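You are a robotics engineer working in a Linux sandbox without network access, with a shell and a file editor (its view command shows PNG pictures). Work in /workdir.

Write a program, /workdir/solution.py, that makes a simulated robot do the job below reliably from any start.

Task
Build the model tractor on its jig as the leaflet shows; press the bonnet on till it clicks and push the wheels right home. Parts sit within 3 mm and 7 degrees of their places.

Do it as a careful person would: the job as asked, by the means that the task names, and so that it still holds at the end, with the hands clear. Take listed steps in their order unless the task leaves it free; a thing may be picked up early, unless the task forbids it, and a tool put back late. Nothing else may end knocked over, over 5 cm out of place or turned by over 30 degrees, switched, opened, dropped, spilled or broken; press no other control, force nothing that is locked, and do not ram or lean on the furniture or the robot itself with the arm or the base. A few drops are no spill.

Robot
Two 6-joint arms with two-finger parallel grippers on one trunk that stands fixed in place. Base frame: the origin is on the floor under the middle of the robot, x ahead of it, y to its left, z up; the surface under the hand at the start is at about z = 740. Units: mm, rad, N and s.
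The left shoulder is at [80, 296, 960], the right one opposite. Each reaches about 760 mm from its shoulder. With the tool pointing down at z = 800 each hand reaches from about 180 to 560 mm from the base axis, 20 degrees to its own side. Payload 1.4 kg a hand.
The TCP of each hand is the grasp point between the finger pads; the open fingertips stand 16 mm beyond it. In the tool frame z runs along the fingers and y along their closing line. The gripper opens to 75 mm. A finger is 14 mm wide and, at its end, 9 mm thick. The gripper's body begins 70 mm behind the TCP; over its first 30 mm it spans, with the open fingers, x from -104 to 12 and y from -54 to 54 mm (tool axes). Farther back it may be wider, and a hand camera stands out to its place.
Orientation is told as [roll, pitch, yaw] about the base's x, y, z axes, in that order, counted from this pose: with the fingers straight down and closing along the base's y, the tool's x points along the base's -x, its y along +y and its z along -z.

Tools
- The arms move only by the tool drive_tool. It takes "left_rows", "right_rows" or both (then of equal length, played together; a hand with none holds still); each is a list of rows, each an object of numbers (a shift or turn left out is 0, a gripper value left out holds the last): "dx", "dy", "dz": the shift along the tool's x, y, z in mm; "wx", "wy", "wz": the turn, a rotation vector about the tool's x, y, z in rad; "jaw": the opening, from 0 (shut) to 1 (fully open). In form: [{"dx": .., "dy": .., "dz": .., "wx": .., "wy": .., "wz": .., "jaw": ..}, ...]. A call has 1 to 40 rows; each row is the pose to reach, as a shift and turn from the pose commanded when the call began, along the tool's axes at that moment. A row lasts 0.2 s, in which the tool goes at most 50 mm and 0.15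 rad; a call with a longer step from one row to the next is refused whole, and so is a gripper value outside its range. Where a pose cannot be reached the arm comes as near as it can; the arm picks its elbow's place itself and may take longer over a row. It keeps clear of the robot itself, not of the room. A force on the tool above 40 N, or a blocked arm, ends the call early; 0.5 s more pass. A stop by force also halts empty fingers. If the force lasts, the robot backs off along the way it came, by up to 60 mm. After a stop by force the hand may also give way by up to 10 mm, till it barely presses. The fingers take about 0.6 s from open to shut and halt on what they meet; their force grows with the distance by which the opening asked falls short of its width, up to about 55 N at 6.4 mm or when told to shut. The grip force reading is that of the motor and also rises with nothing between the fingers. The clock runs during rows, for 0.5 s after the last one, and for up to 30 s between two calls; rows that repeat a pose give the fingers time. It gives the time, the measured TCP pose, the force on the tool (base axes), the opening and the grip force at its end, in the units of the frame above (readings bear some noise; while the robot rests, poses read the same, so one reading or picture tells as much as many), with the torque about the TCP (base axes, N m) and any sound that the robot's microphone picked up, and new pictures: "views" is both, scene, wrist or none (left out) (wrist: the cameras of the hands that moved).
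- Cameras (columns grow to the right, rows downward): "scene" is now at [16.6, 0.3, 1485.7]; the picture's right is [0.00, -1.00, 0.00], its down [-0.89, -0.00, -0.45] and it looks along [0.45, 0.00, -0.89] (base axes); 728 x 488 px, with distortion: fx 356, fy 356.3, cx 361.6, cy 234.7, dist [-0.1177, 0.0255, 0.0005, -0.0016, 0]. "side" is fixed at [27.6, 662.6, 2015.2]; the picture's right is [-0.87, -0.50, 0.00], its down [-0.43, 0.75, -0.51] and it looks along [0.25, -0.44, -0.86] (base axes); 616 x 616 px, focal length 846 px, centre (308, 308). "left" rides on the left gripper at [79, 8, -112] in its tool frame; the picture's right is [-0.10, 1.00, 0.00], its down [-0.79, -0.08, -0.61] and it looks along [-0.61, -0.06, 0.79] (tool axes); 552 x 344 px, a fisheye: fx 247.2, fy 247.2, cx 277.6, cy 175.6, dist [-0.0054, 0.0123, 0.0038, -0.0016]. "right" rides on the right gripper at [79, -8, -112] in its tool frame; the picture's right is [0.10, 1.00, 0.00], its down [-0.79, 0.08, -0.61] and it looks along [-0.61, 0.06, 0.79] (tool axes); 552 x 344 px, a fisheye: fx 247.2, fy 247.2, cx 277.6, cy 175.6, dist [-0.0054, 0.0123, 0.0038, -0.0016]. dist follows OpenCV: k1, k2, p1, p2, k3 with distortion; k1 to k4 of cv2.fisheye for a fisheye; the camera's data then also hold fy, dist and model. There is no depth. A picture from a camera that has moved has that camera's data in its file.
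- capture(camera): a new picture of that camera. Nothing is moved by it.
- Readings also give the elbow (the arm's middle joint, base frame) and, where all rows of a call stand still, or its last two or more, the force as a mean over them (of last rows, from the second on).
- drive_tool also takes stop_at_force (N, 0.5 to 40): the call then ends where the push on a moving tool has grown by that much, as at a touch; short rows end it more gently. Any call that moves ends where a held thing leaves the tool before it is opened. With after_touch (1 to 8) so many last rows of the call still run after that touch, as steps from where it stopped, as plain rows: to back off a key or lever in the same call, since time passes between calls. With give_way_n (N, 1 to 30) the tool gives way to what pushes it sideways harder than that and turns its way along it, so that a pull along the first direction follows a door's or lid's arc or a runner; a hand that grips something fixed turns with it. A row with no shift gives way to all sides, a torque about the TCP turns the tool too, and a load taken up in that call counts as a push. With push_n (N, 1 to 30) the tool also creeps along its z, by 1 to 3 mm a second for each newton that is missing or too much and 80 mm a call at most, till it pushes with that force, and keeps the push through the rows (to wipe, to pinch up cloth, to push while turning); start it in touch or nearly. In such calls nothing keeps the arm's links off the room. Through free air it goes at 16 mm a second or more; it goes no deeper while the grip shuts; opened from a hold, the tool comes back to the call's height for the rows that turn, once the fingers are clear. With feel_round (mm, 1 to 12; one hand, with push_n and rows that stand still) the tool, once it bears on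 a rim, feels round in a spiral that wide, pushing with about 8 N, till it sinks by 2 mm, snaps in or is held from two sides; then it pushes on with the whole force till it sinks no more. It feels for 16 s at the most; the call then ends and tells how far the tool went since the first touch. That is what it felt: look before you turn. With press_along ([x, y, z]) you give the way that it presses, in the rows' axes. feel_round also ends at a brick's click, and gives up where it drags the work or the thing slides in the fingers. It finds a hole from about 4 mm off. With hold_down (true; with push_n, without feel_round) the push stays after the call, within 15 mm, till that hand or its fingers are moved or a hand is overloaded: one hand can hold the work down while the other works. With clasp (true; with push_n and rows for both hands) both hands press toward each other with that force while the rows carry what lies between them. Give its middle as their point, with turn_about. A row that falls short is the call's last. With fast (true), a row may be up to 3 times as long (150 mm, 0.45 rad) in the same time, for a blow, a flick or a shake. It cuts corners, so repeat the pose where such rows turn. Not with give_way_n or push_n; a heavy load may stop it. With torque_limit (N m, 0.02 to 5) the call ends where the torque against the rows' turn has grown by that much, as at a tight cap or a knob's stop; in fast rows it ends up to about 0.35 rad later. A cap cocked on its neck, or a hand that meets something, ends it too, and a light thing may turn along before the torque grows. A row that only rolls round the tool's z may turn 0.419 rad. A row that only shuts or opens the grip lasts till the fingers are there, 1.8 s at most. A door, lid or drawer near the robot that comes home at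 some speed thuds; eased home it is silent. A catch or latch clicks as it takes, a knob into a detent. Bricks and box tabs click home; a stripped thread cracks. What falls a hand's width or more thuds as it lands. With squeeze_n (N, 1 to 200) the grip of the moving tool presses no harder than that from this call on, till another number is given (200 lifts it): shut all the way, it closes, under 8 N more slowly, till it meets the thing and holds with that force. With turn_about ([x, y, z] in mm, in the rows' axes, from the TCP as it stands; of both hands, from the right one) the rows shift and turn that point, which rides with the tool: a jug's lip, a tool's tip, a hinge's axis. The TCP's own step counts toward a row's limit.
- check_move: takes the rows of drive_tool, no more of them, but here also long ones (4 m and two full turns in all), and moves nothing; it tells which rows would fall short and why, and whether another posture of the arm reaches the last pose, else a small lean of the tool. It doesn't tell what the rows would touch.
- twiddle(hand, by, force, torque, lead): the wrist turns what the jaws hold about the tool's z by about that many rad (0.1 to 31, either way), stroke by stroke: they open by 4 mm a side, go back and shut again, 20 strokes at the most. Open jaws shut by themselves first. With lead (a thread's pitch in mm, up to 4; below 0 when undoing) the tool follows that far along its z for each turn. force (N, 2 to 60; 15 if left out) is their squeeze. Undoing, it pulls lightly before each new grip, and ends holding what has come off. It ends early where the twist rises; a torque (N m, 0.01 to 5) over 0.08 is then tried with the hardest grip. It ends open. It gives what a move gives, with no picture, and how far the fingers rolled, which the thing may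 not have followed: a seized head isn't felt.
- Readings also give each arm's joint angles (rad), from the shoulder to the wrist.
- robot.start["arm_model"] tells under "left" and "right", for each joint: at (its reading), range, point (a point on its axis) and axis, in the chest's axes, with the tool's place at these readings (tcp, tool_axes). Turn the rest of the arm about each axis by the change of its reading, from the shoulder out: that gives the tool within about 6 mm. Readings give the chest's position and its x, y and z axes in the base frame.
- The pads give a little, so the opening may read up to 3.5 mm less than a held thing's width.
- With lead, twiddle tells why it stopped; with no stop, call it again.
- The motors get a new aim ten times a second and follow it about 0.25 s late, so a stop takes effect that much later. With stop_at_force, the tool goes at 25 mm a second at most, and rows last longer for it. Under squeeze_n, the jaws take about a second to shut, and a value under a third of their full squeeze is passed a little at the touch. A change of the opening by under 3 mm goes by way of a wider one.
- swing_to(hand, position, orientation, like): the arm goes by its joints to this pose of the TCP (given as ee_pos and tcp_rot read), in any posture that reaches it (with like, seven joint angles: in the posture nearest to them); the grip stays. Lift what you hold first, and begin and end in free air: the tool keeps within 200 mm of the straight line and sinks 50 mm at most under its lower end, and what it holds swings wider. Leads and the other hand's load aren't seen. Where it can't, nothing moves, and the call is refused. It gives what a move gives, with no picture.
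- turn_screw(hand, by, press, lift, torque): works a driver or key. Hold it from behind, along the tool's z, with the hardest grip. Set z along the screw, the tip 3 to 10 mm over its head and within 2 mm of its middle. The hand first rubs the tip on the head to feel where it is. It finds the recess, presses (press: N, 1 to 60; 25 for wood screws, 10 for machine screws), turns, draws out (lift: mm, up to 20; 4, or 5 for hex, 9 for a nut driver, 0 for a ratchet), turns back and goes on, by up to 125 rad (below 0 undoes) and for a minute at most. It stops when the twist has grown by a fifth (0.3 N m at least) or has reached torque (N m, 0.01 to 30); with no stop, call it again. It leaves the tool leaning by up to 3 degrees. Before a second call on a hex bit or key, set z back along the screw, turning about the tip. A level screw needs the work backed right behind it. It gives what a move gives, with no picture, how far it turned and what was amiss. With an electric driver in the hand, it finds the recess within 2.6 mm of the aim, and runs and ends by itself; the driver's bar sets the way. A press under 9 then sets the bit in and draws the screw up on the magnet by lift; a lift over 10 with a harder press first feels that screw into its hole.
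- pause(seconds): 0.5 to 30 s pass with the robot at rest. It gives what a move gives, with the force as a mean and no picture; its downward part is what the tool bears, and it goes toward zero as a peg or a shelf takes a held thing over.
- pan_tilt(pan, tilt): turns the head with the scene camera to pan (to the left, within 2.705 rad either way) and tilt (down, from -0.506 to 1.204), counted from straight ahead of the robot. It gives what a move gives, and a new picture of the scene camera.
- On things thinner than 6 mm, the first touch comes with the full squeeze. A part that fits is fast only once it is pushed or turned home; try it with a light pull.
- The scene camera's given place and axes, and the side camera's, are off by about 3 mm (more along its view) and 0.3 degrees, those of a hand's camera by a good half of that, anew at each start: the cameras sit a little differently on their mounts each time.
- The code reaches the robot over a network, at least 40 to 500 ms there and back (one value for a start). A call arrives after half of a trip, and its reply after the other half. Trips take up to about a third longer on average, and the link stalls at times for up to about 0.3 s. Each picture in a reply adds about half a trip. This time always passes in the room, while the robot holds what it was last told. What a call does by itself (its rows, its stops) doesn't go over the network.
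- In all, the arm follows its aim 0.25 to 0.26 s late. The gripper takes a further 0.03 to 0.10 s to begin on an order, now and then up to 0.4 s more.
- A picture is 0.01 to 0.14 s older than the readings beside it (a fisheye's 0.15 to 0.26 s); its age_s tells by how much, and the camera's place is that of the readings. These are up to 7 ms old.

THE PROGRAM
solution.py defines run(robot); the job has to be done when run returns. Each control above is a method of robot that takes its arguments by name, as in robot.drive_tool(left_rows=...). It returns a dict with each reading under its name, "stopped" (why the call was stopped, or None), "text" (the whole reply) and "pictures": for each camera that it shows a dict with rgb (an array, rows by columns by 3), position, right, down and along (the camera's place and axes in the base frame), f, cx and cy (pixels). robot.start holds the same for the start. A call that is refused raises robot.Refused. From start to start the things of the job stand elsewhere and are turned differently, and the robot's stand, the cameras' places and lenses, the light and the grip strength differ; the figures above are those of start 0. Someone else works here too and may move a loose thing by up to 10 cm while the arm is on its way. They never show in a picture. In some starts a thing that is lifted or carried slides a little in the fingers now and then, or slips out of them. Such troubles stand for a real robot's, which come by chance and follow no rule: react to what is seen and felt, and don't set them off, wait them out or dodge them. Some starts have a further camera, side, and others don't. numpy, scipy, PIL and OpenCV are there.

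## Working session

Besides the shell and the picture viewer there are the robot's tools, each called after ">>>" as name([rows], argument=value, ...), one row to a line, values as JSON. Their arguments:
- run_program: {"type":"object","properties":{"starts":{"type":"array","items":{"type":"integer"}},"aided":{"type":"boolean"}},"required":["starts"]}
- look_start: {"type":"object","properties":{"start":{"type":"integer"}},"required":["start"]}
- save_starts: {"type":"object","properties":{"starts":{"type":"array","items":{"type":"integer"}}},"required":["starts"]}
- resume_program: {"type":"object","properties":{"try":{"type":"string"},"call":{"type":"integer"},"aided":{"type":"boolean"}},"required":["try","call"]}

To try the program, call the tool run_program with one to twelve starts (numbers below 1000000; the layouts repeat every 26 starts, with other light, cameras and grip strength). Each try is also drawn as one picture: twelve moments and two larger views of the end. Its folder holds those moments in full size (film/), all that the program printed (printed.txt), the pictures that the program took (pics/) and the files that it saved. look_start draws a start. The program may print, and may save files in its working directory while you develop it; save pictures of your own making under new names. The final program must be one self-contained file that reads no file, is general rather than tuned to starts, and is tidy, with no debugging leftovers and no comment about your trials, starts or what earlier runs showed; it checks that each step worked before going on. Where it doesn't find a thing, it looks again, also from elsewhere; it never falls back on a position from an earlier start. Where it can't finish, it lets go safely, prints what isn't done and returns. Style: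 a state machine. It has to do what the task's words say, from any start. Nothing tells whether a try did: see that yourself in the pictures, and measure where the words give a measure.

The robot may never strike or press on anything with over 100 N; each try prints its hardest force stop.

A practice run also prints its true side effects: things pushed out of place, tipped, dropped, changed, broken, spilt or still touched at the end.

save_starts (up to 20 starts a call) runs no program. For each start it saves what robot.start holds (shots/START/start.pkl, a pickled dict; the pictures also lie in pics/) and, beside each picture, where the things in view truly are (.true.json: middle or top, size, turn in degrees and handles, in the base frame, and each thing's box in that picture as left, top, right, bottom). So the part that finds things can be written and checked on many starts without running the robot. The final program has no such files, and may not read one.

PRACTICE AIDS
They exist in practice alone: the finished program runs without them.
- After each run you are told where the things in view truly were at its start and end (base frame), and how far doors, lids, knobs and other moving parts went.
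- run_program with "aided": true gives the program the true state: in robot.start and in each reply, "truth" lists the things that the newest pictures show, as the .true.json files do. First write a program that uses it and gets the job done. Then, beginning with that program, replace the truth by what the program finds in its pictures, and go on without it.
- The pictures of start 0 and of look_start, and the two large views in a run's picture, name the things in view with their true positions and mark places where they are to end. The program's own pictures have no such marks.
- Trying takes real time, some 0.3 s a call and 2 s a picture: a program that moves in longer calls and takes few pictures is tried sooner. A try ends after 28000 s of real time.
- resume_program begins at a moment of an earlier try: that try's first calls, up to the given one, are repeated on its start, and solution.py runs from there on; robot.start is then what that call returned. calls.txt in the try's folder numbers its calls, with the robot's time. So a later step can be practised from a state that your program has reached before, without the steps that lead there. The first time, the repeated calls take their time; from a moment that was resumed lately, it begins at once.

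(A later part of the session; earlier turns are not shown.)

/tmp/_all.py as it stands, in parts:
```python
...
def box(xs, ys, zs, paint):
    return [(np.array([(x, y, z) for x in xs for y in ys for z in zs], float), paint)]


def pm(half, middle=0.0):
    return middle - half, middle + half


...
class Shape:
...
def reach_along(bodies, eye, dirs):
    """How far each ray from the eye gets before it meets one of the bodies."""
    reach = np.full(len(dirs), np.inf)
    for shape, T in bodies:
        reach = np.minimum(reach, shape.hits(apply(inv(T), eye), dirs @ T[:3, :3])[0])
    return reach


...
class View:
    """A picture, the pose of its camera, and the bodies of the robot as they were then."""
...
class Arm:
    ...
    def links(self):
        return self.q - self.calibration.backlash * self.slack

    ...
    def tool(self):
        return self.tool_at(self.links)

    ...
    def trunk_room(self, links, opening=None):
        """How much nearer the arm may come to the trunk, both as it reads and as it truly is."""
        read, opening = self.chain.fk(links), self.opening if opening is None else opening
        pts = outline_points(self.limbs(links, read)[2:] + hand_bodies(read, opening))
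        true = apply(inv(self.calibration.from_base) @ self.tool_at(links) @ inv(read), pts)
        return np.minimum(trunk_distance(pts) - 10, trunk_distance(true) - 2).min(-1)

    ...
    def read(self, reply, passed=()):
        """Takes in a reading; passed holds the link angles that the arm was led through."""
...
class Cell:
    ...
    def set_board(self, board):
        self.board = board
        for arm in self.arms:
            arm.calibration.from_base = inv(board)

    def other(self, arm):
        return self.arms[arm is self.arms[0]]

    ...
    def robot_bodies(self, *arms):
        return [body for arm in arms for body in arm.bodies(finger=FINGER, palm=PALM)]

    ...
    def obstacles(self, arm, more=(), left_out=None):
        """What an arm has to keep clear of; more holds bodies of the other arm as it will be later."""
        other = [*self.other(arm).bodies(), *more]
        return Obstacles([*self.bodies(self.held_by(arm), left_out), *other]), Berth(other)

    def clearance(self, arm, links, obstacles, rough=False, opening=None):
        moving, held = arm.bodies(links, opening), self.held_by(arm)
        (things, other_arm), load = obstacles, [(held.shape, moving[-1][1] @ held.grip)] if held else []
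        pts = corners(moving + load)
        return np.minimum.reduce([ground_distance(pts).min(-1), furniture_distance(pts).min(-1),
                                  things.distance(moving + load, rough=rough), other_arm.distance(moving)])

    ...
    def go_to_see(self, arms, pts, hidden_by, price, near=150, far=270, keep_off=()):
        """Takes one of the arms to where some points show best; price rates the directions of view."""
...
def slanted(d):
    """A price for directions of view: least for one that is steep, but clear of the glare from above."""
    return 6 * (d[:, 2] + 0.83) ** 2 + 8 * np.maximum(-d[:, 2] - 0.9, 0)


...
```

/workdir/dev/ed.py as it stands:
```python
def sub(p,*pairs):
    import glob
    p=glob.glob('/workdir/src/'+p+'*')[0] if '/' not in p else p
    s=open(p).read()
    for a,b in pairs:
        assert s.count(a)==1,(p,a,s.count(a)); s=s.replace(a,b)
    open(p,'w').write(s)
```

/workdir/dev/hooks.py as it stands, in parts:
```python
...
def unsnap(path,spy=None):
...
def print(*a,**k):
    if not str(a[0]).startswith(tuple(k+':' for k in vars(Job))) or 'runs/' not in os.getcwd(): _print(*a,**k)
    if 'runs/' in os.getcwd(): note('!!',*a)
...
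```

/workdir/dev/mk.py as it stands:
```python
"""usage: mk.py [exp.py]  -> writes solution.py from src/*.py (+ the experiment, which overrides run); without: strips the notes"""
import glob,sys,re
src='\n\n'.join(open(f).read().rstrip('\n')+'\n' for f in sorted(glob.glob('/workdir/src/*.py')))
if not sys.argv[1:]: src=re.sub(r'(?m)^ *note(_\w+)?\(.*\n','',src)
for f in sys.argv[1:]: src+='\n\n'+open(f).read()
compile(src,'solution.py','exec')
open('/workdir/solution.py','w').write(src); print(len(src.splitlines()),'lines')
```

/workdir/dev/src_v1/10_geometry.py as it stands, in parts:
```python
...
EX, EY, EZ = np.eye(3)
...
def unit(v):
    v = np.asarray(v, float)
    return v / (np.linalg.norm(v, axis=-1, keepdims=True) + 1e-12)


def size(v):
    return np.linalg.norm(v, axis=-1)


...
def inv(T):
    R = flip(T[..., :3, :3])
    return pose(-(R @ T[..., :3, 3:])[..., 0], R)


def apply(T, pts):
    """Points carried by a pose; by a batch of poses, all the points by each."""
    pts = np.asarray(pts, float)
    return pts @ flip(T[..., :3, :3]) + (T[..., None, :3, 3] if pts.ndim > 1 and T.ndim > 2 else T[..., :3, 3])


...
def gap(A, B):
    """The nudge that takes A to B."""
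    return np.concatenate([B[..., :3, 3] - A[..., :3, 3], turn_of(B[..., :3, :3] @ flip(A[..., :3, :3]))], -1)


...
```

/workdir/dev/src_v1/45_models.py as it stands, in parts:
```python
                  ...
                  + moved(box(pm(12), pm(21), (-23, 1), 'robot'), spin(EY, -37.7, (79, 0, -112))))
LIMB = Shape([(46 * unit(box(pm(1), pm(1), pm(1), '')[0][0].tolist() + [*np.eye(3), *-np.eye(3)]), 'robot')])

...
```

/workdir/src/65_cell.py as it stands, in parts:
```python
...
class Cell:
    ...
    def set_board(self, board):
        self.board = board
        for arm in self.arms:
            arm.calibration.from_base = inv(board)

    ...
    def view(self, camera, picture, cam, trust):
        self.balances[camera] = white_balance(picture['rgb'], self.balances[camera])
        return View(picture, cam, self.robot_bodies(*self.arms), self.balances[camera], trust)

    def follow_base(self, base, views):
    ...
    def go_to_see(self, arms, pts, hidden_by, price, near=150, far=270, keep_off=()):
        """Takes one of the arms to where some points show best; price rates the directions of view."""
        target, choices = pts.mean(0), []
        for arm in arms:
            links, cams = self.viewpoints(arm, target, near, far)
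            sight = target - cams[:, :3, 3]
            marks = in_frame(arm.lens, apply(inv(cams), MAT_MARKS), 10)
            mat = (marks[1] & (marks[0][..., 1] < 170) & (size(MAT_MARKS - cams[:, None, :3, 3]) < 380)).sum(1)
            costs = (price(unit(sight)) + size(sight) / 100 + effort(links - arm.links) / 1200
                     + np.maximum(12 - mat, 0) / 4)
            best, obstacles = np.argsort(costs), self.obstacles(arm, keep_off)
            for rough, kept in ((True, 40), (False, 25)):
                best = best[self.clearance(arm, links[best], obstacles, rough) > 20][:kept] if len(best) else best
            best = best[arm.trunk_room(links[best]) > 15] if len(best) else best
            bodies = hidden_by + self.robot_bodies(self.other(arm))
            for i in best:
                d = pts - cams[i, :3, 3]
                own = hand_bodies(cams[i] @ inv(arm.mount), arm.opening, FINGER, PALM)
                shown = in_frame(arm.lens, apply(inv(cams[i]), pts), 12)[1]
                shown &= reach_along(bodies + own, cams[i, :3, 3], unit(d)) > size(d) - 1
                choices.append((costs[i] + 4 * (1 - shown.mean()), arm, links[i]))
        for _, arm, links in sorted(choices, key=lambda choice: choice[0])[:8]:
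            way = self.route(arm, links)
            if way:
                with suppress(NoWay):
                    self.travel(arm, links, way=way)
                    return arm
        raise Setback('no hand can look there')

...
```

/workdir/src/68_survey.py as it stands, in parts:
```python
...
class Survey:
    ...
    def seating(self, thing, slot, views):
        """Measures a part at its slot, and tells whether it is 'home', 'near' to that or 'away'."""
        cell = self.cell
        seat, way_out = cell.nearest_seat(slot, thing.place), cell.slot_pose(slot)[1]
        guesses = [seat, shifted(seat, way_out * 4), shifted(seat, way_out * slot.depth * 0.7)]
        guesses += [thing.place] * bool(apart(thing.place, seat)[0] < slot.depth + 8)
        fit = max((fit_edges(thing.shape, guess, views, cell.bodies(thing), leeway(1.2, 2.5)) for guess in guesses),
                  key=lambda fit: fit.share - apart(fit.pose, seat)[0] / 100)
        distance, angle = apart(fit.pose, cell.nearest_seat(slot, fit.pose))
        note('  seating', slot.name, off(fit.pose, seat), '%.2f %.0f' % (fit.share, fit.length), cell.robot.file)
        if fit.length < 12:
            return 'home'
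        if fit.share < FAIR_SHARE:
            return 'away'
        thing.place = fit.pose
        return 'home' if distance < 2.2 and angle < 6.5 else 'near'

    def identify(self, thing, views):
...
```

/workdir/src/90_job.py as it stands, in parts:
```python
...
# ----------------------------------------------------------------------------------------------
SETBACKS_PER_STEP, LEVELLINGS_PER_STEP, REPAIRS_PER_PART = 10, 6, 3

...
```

```bash
cd /workdir && python3 - <<'EOF'
exec(open('/workdir/dev/ed.py').read())
sub('45_',("""LIMB = Shape(""","""DECK = Shape(box((-160, 165), pm(420), (780, 870), 'robot'))
LIMB = Shape("""))
sub('65_',("""        self.board = board
""","""        self.board, self.deck = board, (DECK, inv(board))
"""),
("""        return View(picture, cam, self.robot_bodies(*self.arms), self.balances[camera], trust)
""","""        robot = self.robot_bodies(*self.arms) + [self.deck] * (camera != 'scene')
        return View(picture, cam, robot, self.balances[camera], trust)
"""),
("""            best, obstacles = np.argsort(costs), self.obstacles(arm, keep_off)
            for rough, kept in ((True, 40), (False, 25)):
                best = best[self.clearance(arm, links[best], obstacles, rough) > 20][:kept] if len(best) else best
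            best = best[arm.trunk_room(links[best]) > 15] if len(best) else best
            bodies = hidden_by + self.robot_bodies(self.other(arm))
""","""            best, obstacles = np.argsort(costs), self.obstacles(arm, keep_off)
            best = best[arm.trunk_room(links[best]) > 15] if len(best) else best
            for rough, kept in ((True, 40), (False, 25)):
                best = best[self.clearance(arm, links[best], obstacles, rough) > 20][:kept] if len(best) else best
            bodies = [*hidden_by, self.deck, *self.robot_bodies(self.other(arm))]
"""))
sub('68_',("""        return 'home' if distance < 2.2 and angle < 6.5 else 'near'
""","""        return 'home' if distance < 2.2 and angle < 6.5 and gap(seat, fit.pose)[:3] @ way_out < 1.6 else 'near'
"""))
sub('90_',("= 10, 6, 3","= 15, 6, 3"))
EOF
grep -n -A6 'def gap' src/10_geometry.py
cat > dev/d7.py <<'EOF'
exec(open('/workdir/dev/world.py').read())
job=unsnap('/workdir/runs/045_start280/snap_0085*.pkl')[0]; c=job.cell; c.set_board(c.board); th=job.part
def travel(arm,goal,opening=None,way=None): arm.q=goal.copy(); arm.slack*=0
c.travel=travel
spot,pts=th.middle,apply(th.place,th.shape.few_points)
for k in range(4):
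    for a in c.arms: a.q=a.home.copy()
    eyes=[]
    for i in range(3):
        seen=np.array([unit(spot-e) for e in eyes]+[EZ]); t0=time.process_time()
        try:
            arm=c.go_to_see(c.arms,pts,c.bodies(th),lambda d: slanted(d)+12*np.maximum(d@seen.T-0.75,0).sum(1),160,260)
            e=(arm.tool@arm.mount)[:3,3]; eyes.append(e); d=pts-e
            print(k,arm.side,unit(spot-e)*10,(reach_along([c.deck],e,unit(d))>size(d)).mean(),'%.1fs'%(time.process_time()-t0))
        except Setback as e: print(k,e)
EOF
OMP_NUM_THREADS=1 python3 dev/d7.py
```

```text
62:def gap(A, B):
63-    """The nudge that takes A to B."""
64-    return np.concatenate([B[..., :3, 3] - A[..., :3, 3], turn_of(B[..., :3, :3] @ flip(A[..., :3, :3]))], -1)
65-
66-
67-def apart(A, B):
68-    """Distance (mm) and angle (degrees) between two poses."""
0 right [-0.6  5.9 -8. ] 1.0 1.1s
0 right [-6.9  1.  -7.2] 1.0 0.7s
0 right [ 2.2 -4.1 -8.8] 1.0 0.7s
1 left [-0.2 -4.4 -9. ] 1.0 0.5s
1 left [ 2.5  3.3 -9.1] 1.0 0.6s
1 left [-5.6 -6.8 -4.7] 1.0 0.6s
2 left [-3.9 -4.  -8.3] 1.0 0.4s
2 left [ 1.9  4.6 -8.7] 1.0 0.6s
2 left [ 2.7 -4.4 -8.6] 1.0 0.6s
3 left [ 1.6 -4.9 -8.6] 1.0 0.4s
3 left [-5.9 -4.1 -7. ] 1.0 0.6s
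3 left [ 2.9  4.2 -8.6] 1.0 0.6s
```

```bash
cd /workdir && ls && ls src dev | head -100 && wc -c src/*
```

```text
dev
mont.py
pics
runs
shots
solution.py
src
start0
v
dev:
80_old.py
a0.py
a1.py
a10.py
a2.py
a3.py
a4.py
a5.py
a6.py
a7.py
a8.py
a9.py
b1.py
b10.py
b11.py
b2.py
b3.py
b4.py
b5.py
b6.py
b7.py
b8.py
b9.py
c1.py
c2.py
c3.py
c4.py
c5.py
c6.py
c7.py
c8.py
cams020.pkl
chassisP.pkl
colours.pkl
d1.py
d2.py
d3.py
d4.py
d5.py
d6.py
d7.py
e1.py
e2.py
e3.py
e4.py
e5.py
e6.py
ed.py
final_v1.py
g1.py
g2.py
g3.py
g4.py
grip.pkl
hooks.py
lg.sh
lib.py
lint.py
loc.py
m_chassis.py
m_parts.py
mfit.py
mk.py
old_sight.py
p1.py
p1a.py
p2.py
p2a.py
p2b.py
partsP.pkl
pr.py
r1.py
r2.py
r3.py
r4.py
r5.py
r6.py
r7.py
r8.py
r9.py
rec_52.pkl
rec_64.pkl
replay.py
s1.py
s2.py
s3.py
s4.py
s5.py
s6.py
sm.py
src_v1
survey1.pkl
t.py
t1.py
t10.py
t11.py
t12.py
t13.py
t14.py
   507 src/00_head.py
  4158 src/10_geometry.py
  4015 src/20_kinematics.py
  4063 src/25_calibration.py
  9435 src/30_mat.py
  9309 src/40_shape.py
  6522 src/45_models.py
  1672 src/47_slots.py
  8254 src/50_sight.py
 10246 src/52_search.py
  4854 src/55_world.py
  9708 src/60_arm.py
 20806 src/65_cell.py
 10768 src/68_survey.py
 22784 src/70_plan.py
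 11849 src/80_hands.py
  8269 src/85_fitting.py
  9622 src/90_job.py
156841 total
```

```bash
cd /workdir && python3 dev/mk.py && python3 dev/lint.py; wc solution.py; python3 -m py_compile solution.py && cp solution.py dev/final_v2.py && rm -rf dev/src_v2 && cp -r src dev/src_v2; sed -n 1,60p solution.py
```

```text
3027 lines
unused def run 3024
long lines []
  3027  18010 154487 solution.py
"""Builds the model tractor on its jig, in the order of the leaflet."""
import re
from contextlib import suppress
from copy import copy
from functools import cached_property, lru_cache, partial, reduce
from itertools import count, product
from types import SimpleNamespace

import cv2
import numpy as np
from scipy import ndimage
from scipy.sparse.csgraph import shortest_path
from scipy.spatial import ConvexHull, KDTree
from scipy.spatial.transform import Rotation

PIXEL_ORIGIN = -0.5
FIELD_RANGE = 22.0


# ----------------------------------------------------------------------------------------------
# Poses (4 x 4 matrices, mm) and cameras
# ----------------------------------------------------------------------------------------------
EX, EY, EZ = np.eye(3)
TOOL_DOWN = np.diag([-1.0, 1.0, -1.0])
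deg = np.radians


def unit(v):
    v = np.asarray(v, float)
    return v / (np.linalg.norm(v, axis=-1, keepdims=True) + 1e-12)


def size(v):
    return np.linalg.norm(v, axis=-1)


def flip(R):
    return np.swapaxes(R, -1, -2)


def turn(w):
    """Rotation matrices of rotation vectors."""
    w = np.array(w, float)
    return Rotation.from_rotvec(w.reshape(-1, 3)).as_matrix().reshape(w.shape + (3,))


def turn_of(R):
    return Rotation.from_matrix(R[..., :3, :3].reshape(-1, 3, 3)).as_rotvec().reshape(R.shape[:-2] + (3,))


def pose(p=(0, 0, 0), R=np.eye(3)):
    T = np.zeros(np.broadcast_shapes(np.shape(p)[:-1], np.shape(R)[:-2]) + (4, 4))
    T[..., :3, :3], T[..., :3, 3], T[..., 3, 3] = R, p, 1
    return T


def spin(axis, degrees, p=(0, 0, 0)):
    return pose(p, turn(unit(axis) * deg(degrees)[..., None]))
```

```bash
cd /workdir && cat src/90_job.py src/85_fitting.py
```

```text
# ----------------------------------------------------------------------------------------------
# The job as a state machine: each state does one step, checks it, and names the state to follow
# ----------------------------------------------------------------------------------------------
SETBACKS_PER_STEP, LEVELLINGS_PER_STEP, REPAIRS_PER_PART = 15, 6, 3


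class Job:
    def __init__(self, robot):
        self.cell = Cell(robot)
        self.survey, self.hands = Survey(self.cell), Hands(self.cell)
        self.todo, self.repairs, self.setbacks, self.levellings = list(SLOTS), [], 0, 0
        self.ready = self.clearing = False
        self.part = self.step = self.fitting = None

    def advance(self, state):
        try:
            return getattr(self, state)()
        except (Setback, self.cell.robot.Refused) as trouble:
            print(f'{state}: {trouble}')
            self.setbacks += 1
            return 'recover' if self.setbacks <= SETBACKS_PER_STEP else 'give_up'

    @property
    def wants_levelling(self):
        cell = self.cell
        return cell.askew and cell.thing('bonnet').slot and self.levellings < LEVELLINGS_PER_STEP

    def settle(self):
        """The arms have done what they were at."""
        for arm in self.cell.arms:
            arm.aim = arm.retreat = None

    def reopen(self, thing):
        """Puts a fitted part back at the head of the list, unless it was seen to often enough."""
        if self.repairs.count(thing.slot.name) >= REPAIRS_PER_PART:
            return False
        self.repairs.append(thing.slot.name)
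        self.todo, self.part, thing.slot = [thing.slot, *self.todo], thing, None
        return True

    def set_up(self):
        cell, survey = self.cell, self.survey
        for arm in cell.arms:
            cell.follow(arm, [arm.home], 32)
        survey.find_board()
        survey.take_stock()
        for arm in cell.arms:
            survey.calibrate(arm)
        survey.find_chassis()
        self.ready = True
        return 'choose'

    def choose(self):
        cell, self.clearing = self.cell, False
        bonnet = cell.thing('bonnet')
        if self.wants_levelling:
            return 'level'
        if bonnet.slot and not cell.latched and self.reopen(bonnet):
            return 'grip_again'
        if not self.todo:
            return 'inspect'
        self.survey.take_stock()
        parts = [thing for thing in cell.loose() if thing.kind == self.todo[0].kind]
        found = [thing for thing in parts if thing.place is not None]
        if not found:
            self.survey.search(parts[0])
            return 'choose'
        self.part = min(found, key=lambda thing: len(found) > 1 and Plan(cell, thing, self.todo[0]).price)
        return 'plan' if self.part.examined else 'examine'

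    def examine(self):
        self.survey.examine(self.part)
        return 'plan'

    def plan(self):
        cell, part = self.cell, self.part
        self.settle()
        if self.clearing:
            self.step = easiest_rest(cell, part) if part.hand else easiest_take(cell, part, EZ * LIFT)
        else:
            self.step = Plan(cell, part, self.todo[0]).step
        if self.step:
            return self.step.kind
        if self.clearing:
            return 'give_up'
        self.setbacks += 1
        return 'make_room' if self.setbacks <= SETBACKS_PER_STEP else 'give_up'

    def make_room(self):
        """No grasp will do: the part, or a neighbour in its way, is set down elsewhere; or the part is nudged."""
        cell, part = self.cell, self.part
        self.clearing = True
        if part.hand:
            return 'plan'
        neighbours = [thing for thing in cell.loose() if thing is not part and thing.place is not None]
        for thing in sorted(neighbours, key=lambda thing: size(thing.middle - part.middle))[:4]:
            place, thing.place = thing.place, None
            helps, thing.place = Plan(cell, part, self.todo[0]).step, place
            if helps:
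                self.part = thing
                return 'plan' if thing.examined else 'examine'
        if part.kind not in HOLDERS:
            self.step = easiest_take(cell, part, EZ * LIFT) or easiest_nudge(cell, part)
            if self.step:
                return self.step.kind
        part.examined = False
        raise Setback(f'no grasp takes the {part.kind} to its place')

    def nudge(self):
        self.hands.nudge(self.part, self.step)
        self.clearing = False
        return 'examine'

    def take(self):
        self.hands.take(self.part, self.step)
        return 'plan'

    def hand_over(self):
        self.hands.hand_over(self.part, self.step)
        return 'plan'

    def put_down(self):
        self.hands.put_down(self.part, self.step.place)
        self.survey.examine(self.part)
        return 'choose' if self.clearing else 'plan'

    def insert(self):
        self.fitting = Fitting(self.hands, self.part, self.todo[0], self.step.place)
        self.fitting.approach()
        return 'level' if self.cell.leans and self.wants_levelling else 'enter'

    def enter(self):
        self.fitting.enter()
        return 'push_home'

    def push_home(self):
        self.fitting.push_home()
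        return 'release'

    def release(self):
        self.hands.let_go(self.part)
        if self.survey.seating(self.part, self.todo[0], self.fitting.look()) == 'home':
            return 'tick_off'
        return 'check'

    def check(self):
        """A closer look at a part that may or may not be in its slot."""
        part, slot = self.part, self.todo[0]
        pts = cube(self.cell.slot_pose(slot)[0][:3, 3], 15)
        views = self.survey.look_over(pts, ((0.3, -0.7, -0.7), (0.3, 0.7, -0.7)))
        verdict = self.survey.seating(part, slot, views)
        if verdict == 'away':
            part.forget()
            raise Setback(f'the {part.kind} is not in its slot')
        return 'tick_off' if verdict == 'home' or self.repairs.count(slot.name) >= REPAIRS_PER_PART else 'grip_again'

    def grip_again(self):
        cell, part, slot = self.cell, self.part, self.todo[0]
        print(f'the {part.kind} is not right home')
        self.repairs.append(slot.name)
        step = easiest_take(cell, part, cell.slot_pose(slot)[1])
        if step is None:
            return 'tick_off'
        self.hands.grip(part, step)
        self.fitting = Fitting(self.hands, part, slot, cell.nearest_seat(slot, part.pose))
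        return 'push_home'

    def tick_off(self):
        self.settle()
        self.part.slot, self.part = self.todo.pop(0), None
        self.setbacks = self.levellings = 0
        return 'choose'

    def level(self):
        """The chassis has been disturbed. Where it has not settled on its jig again, it is put back."""
        cell, bonnet = self.cell, self.cell.thing('bonnet')
        self.levellings += 1
        cell.park(*cell.arms)
        self.survey.find_tractor()
        step = (cell.leans or cell.off_jig) and easiest_take(cell, bonnet, 4 * EZ)
        note('  lean', cell.lean, cell.askew, show(cell.chassis.pose), step and step.arm.side, cell.robot.file)
        cell.askew = bool(step)
        if step:
            print('the chassis does not sit on its jig')
            self.hands.level(bonnet, step)
            self.settle()
        return 'recover'

    def inspect(self):
        """Looks the whole tractor over, and sees again to a part that has come out of place."""
        self.cell.park(*self.cell.arms)
        views = self.survey.look_over(cube((0, 0, 30), 70), ((0.7, 0, -0.7), (0, -0.7, -0.7), (0, 0.7, -0.7)))
        if self.wants_levelling:
            return 'level'
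        amiss = [thing for thing in self.cell.things[1:] if thing.slot and not thing.slot.covered
                 and (self.survey.seating(thing, thing.slot, views) != 'home' or thing.slot.clicks > self.cell.latched)]
        if any(self.reopen(thing) for thing in amiss):
            return 'check'
        self.todo = [thing.slot for thing in amiss]
        return 'finish'

    def recover(self):
        cell, part = self.cell, self.part
        for arm in cell.arms:
            self.hands.withdraw(arm)
        if not self.ready:
            return 'set_up'
        if self.wants_levelling:
            return 'level'
        if cell.askew:
            cell.place_base(cell.chassis, pose())
        if part and part.hand:
            self.clearing |= not self.hands.finds_grip(part)
            cell.park(*cell.arms)
            cell.look_from_head()
            return 'plan'
        if part and part.place is not None and not part.examined:
            slot = self.todo[0]
            if apart(part.place, cell.slot_pose(slot)[0])[0] < slot.depth + 25:
                return 'check'
            if part.overview is None:
                part.forget()
        return 'choose'

    def give_up(self):
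        """Sets down what is held, where it can."""
        for arm in self.cell.arms:
            with suppress(Setback, self.cell.robot.Refused):
                self.hands.withdraw(arm)
                held = self.cell.held_by(arm)
                step = held and easiest_rest(self.cell, held)
                if step:
                    self.hands.put_down(held, step.place)
        return 'finish'

    def finish(self):
        with suppress(Setback, self.cell.robot.Refused):
            self.cell.park(*self.cell.arms)
        print('not done: ' + '; '.join(slot.name for slot in self.todo) if self.todo else 'the tractor is built')


def run(robot):
    job, state = Job(robot), 'set_up'
    while state:
        state = job.advance(state)
# ----------------------------------------------------------------------------------------------
# Fitting a held part into its slot: short strokes, each aimed by what both hands' cameras show
# ----------------------------------------------------------------------------------------------
class Search:
    """Odds for where a hole truly lies, across the way in, from where the pictures put it."""

    STEP = 0.15

    def __init__(self, way_out, middle):
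        first = unit(np.cross(way_out, EY))
        a, b = np.mgrid[-22:23, -22:23] * self.STEP
        self.way_out = way_out
        self.places = middle + a[..., None] * first + b[..., None] * np.cross(way_out, first)
        self.odds = (1 + (a * a + b * b) / 0.6) ** -2.2

    def missed_at(self, place):
        distance = size(np.cross(self.places - place, self.way_out))
        self.odds *= 0.15 + 0.85 / (1 + np.exp((0.7 - distance) / 0.12))

    @property
    def best(self):
        chances = ndimage.gaussian_filter(self.odds, 0.65 / self.STEP, mode='constant')
        return self.places.reshape(-1, 3)[chances.argmax()]


class Fitting:
    def __init__(self, hands, thing, slot, seat):
        self.hands, self.cell, self.thing, self.slot = hands, hands.cell, thing, slot
        self.arm, self.eyes, self.planned_grip = thing.hand, [thing.hand], thing.first_grip
        self.share = self.base_share = 1.0
        self.turn, self.goal = inv(self.cell.slot_pose(slot)[0]) @ seat, seat
        reachable = [hover for hover in HOVERS if self.arm.links_for(self.tool_at(slot.depth + hover))[1] > 0.06]
        self.hover = max(reachable, default=min(HOVERS))

    @property
    def way_out(self):
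        return self.cell.slot_pose(self.slot)[1]

    @property
    def seat(self):
        """The chosen one of the poses, all alike, in which the part sits in its slot."""
        return self.cell.slot_pose(self.slot)[0] @ self.turn

    def nose(self, T):
        return apply(T, -self.slot.nose * self.way_out @ self.seat[:3, :3])

    def offset(self):
        """How far the part's nose is from home: along the way out, and across it."""
        off = self.nose(self.thing.pose) - self.nose(self.seat)
        return off @ self.way_out, off - self.way_out * (off @ self.way_out)

    def entered(self):
        height, aside = self.offset()
        return height < self.slot.depth - 2.2 and size(aside) < (3 if height > self.slot.depth - 6 else 4.5)

    def tool_at(self, height, aside=0.0):
        return shifted(self.goal, self.way_out * height + aside) @ inv(self.thing.grip)

    @property
    def given_way(self):
        """Whether the chassis leans under the push; it will right itself, so the goal stays."""
        return apart(self.seat, self.goal)[1] > 2.5

    def look(self):
        """New views from the hands, and from them the pose of what the part goes onto."""
        views = [self.cell.look(arm) for arm in self.eyes]
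        self.base_share = self.cell.follow_base(self.cell.thing(self.slot.on), views)
        return views

    def watch(self, arriving=False):
        views = self.look()
        if self.base_share < FAIR_SHARE - 0.07:
            raise Setback(f'the {self.slot.on} is not where it was')
        if arriving or not self.given_way:
            self.goal = self.seat
        share = self.hands.measure_grip(self.thing, views, arriving)
        if share < max(FAIR_SHARE, self.share - 0.14) and not arriving:
            share = self.hands.measure_grip(self.thing, views, True)
        self.share = share
        if share < FAIR_SHARE:
            raise Setback(f'the {self.thing.kind} is not in the hand as it should be')
        note_shares(share, self.base_share)

    def post_observer(self):
        """Puts the other hand where it sees the part's leading side from a new direction, if it can."""
        cell, arm, thing, way_out, tool = self.cell, self.arm, self.thing, self.way_out, self.tool_at(0)
        skin = apply(shifted(self.seat, way_out * (self.slot.depth + 3)), thing.shape.skin)
        leading = skin[np.argsort(skin @ way_out)[:len(skin) // 2]]
        own = unit(leading.mean(0) - apply(arm.tool, arm.mount[:3, 3]))
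        swept = [body for T in (tool, backed(tool)) for body in arm.bodies(arm.links_for(T)[0])]
        with suppress(Setback):
            self.eyes = [arm, cell.go_to_see([cell.other(arm)], leading[::len(leading) // 25], cell.bodies(thing),
                                             lambda d: 2 * np.abs(d @ own) + 1.5 * (d @ way_out) ** 2, 150, 330, swept)]

    def approach(self):
        cell, arm = self.cell, self.arm
        cell.park(cell.other(arm))
        arm.aim = self.tool_at(0)
        cell.travel(arm, arm.links_for(self.tool_at(self.slot.depth + self.hover))[0])
        self.post_observer()
        self.watch(arriving=True)

    def strike(self, stroke, aim):
        if self.thing.first_grip is not self.planned_grip:
            raise Setback(f'the {self.thing.kind} has turned in the hand')
        self.cell.strike(stroke, aim)
        self.watch()

    def enter(self):
        """Brings the part's nose into the mouth of its slot."""
        cell, arm, depth, way_out = self.cell, self.arm, self.slot.depth, self.way_out
        arm.retreat = SimpleNamespace(tool=arm.tool, opening=open_for(self.thing.width))
        stroke = cell.stroke(arm, self.tool_at(depth + 5), way_out, self.hover - 5, 8.5)
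        search = Search(way_out, self.slot.safe_side)
        self.strike(stroke, stroke.goal)
        arm.learn_lags(stroke.ways)
        bias, leaned = gap(stroke.goal, arm.tool), 0
        note('  hover', off(self.thing.pose, self.seat), SHARES, 'bias', bias[:3], np.degrees(bias[3:]), show(cell.chassis.pose), len(self.eyes))
        for strokes in range(2, 12):
            aim = nudged(self.tool_at(depth - 3.5, search.best), -bias)
            self.strike(stroke, aim)
            height, aside = self.offset()
            note('  peck', search.best, '%.1f' % (height - depth), aside, off(self.thing.pose, self.seat), SHARES, cell.robot.file)
            if size(aside) > 9 or height > depth + 12:
                break
            if self.entered():
                return
            miss = gap(aim, arm.tool)[:3] - bias[:3]
            bias[:3] += (miss - way_out * (miss @ way_out)) / min(strokes, 3)
            toward = search.best - aside
            steady = not self.given_way and toward @ self.slot.safe_side < 0.5
            if size(toward) < 1.7 and steady and self.wiggles_in(toward / 2):
                return
            # a part that tips the chassis has caught it on the side that goes down
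            search.missed_at(search.best - 0.3 * unit([*cell.lean, 0]) if self.given_way else aside)
            leaned += size(cell.lean) * self.given_way
            if leaned > 16:
                raise Setback(f'the chassis gives way to the {self.thing.kind}')
        raise Setback(f'the {self.thing.kind} does not go in')

    def wiggles_in(self, toward):
        """Wiggles the part on the mouth of its slot, for as long as it sinks."""
        for _ in range(3):
            height = self.offset()[0]
            self.cell.wiggle(self.arm, shifted(self.arm.tool, toward - 5.5 * self.way_out), self.way_out)
            self.watch()
            note('  wiggle %.1f' % (self.offset()[0] - self.slot.depth), self.offset()[1], SHARES, show(self.cell.chassis.pose))
            if self.entered() or self.given_way or self.offset()[0] > height - 0.8 or size(self.offset()[1]) > 3:
                break
            toward = 0
        return self.entered()

    def push_home(self):
        cell, slot, correction = self.cell, self.slot, np.zeros(3)
        for force in slot.forces:
            cell.press(self.arm, self.tool_at(0, correction), self.nose(self.thing.pose), -self.way_out * force)
            self.watch()
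            note('  pressed %.0f' % force, off(self.thing.pose, self.seat), SHARES, cell.robot.force[self.arm.side], 'base', show(cell.chassis.pose), cell.robot.file)
            height, aside = self.offset()
            if size(aside) > 5:
                raise Setback(f'the {self.thing.kind} has missed its slot')
            if height < 0.8 and (cell.latched or not slot.clicks):
                return
            correction -= 0.8 * aside
```

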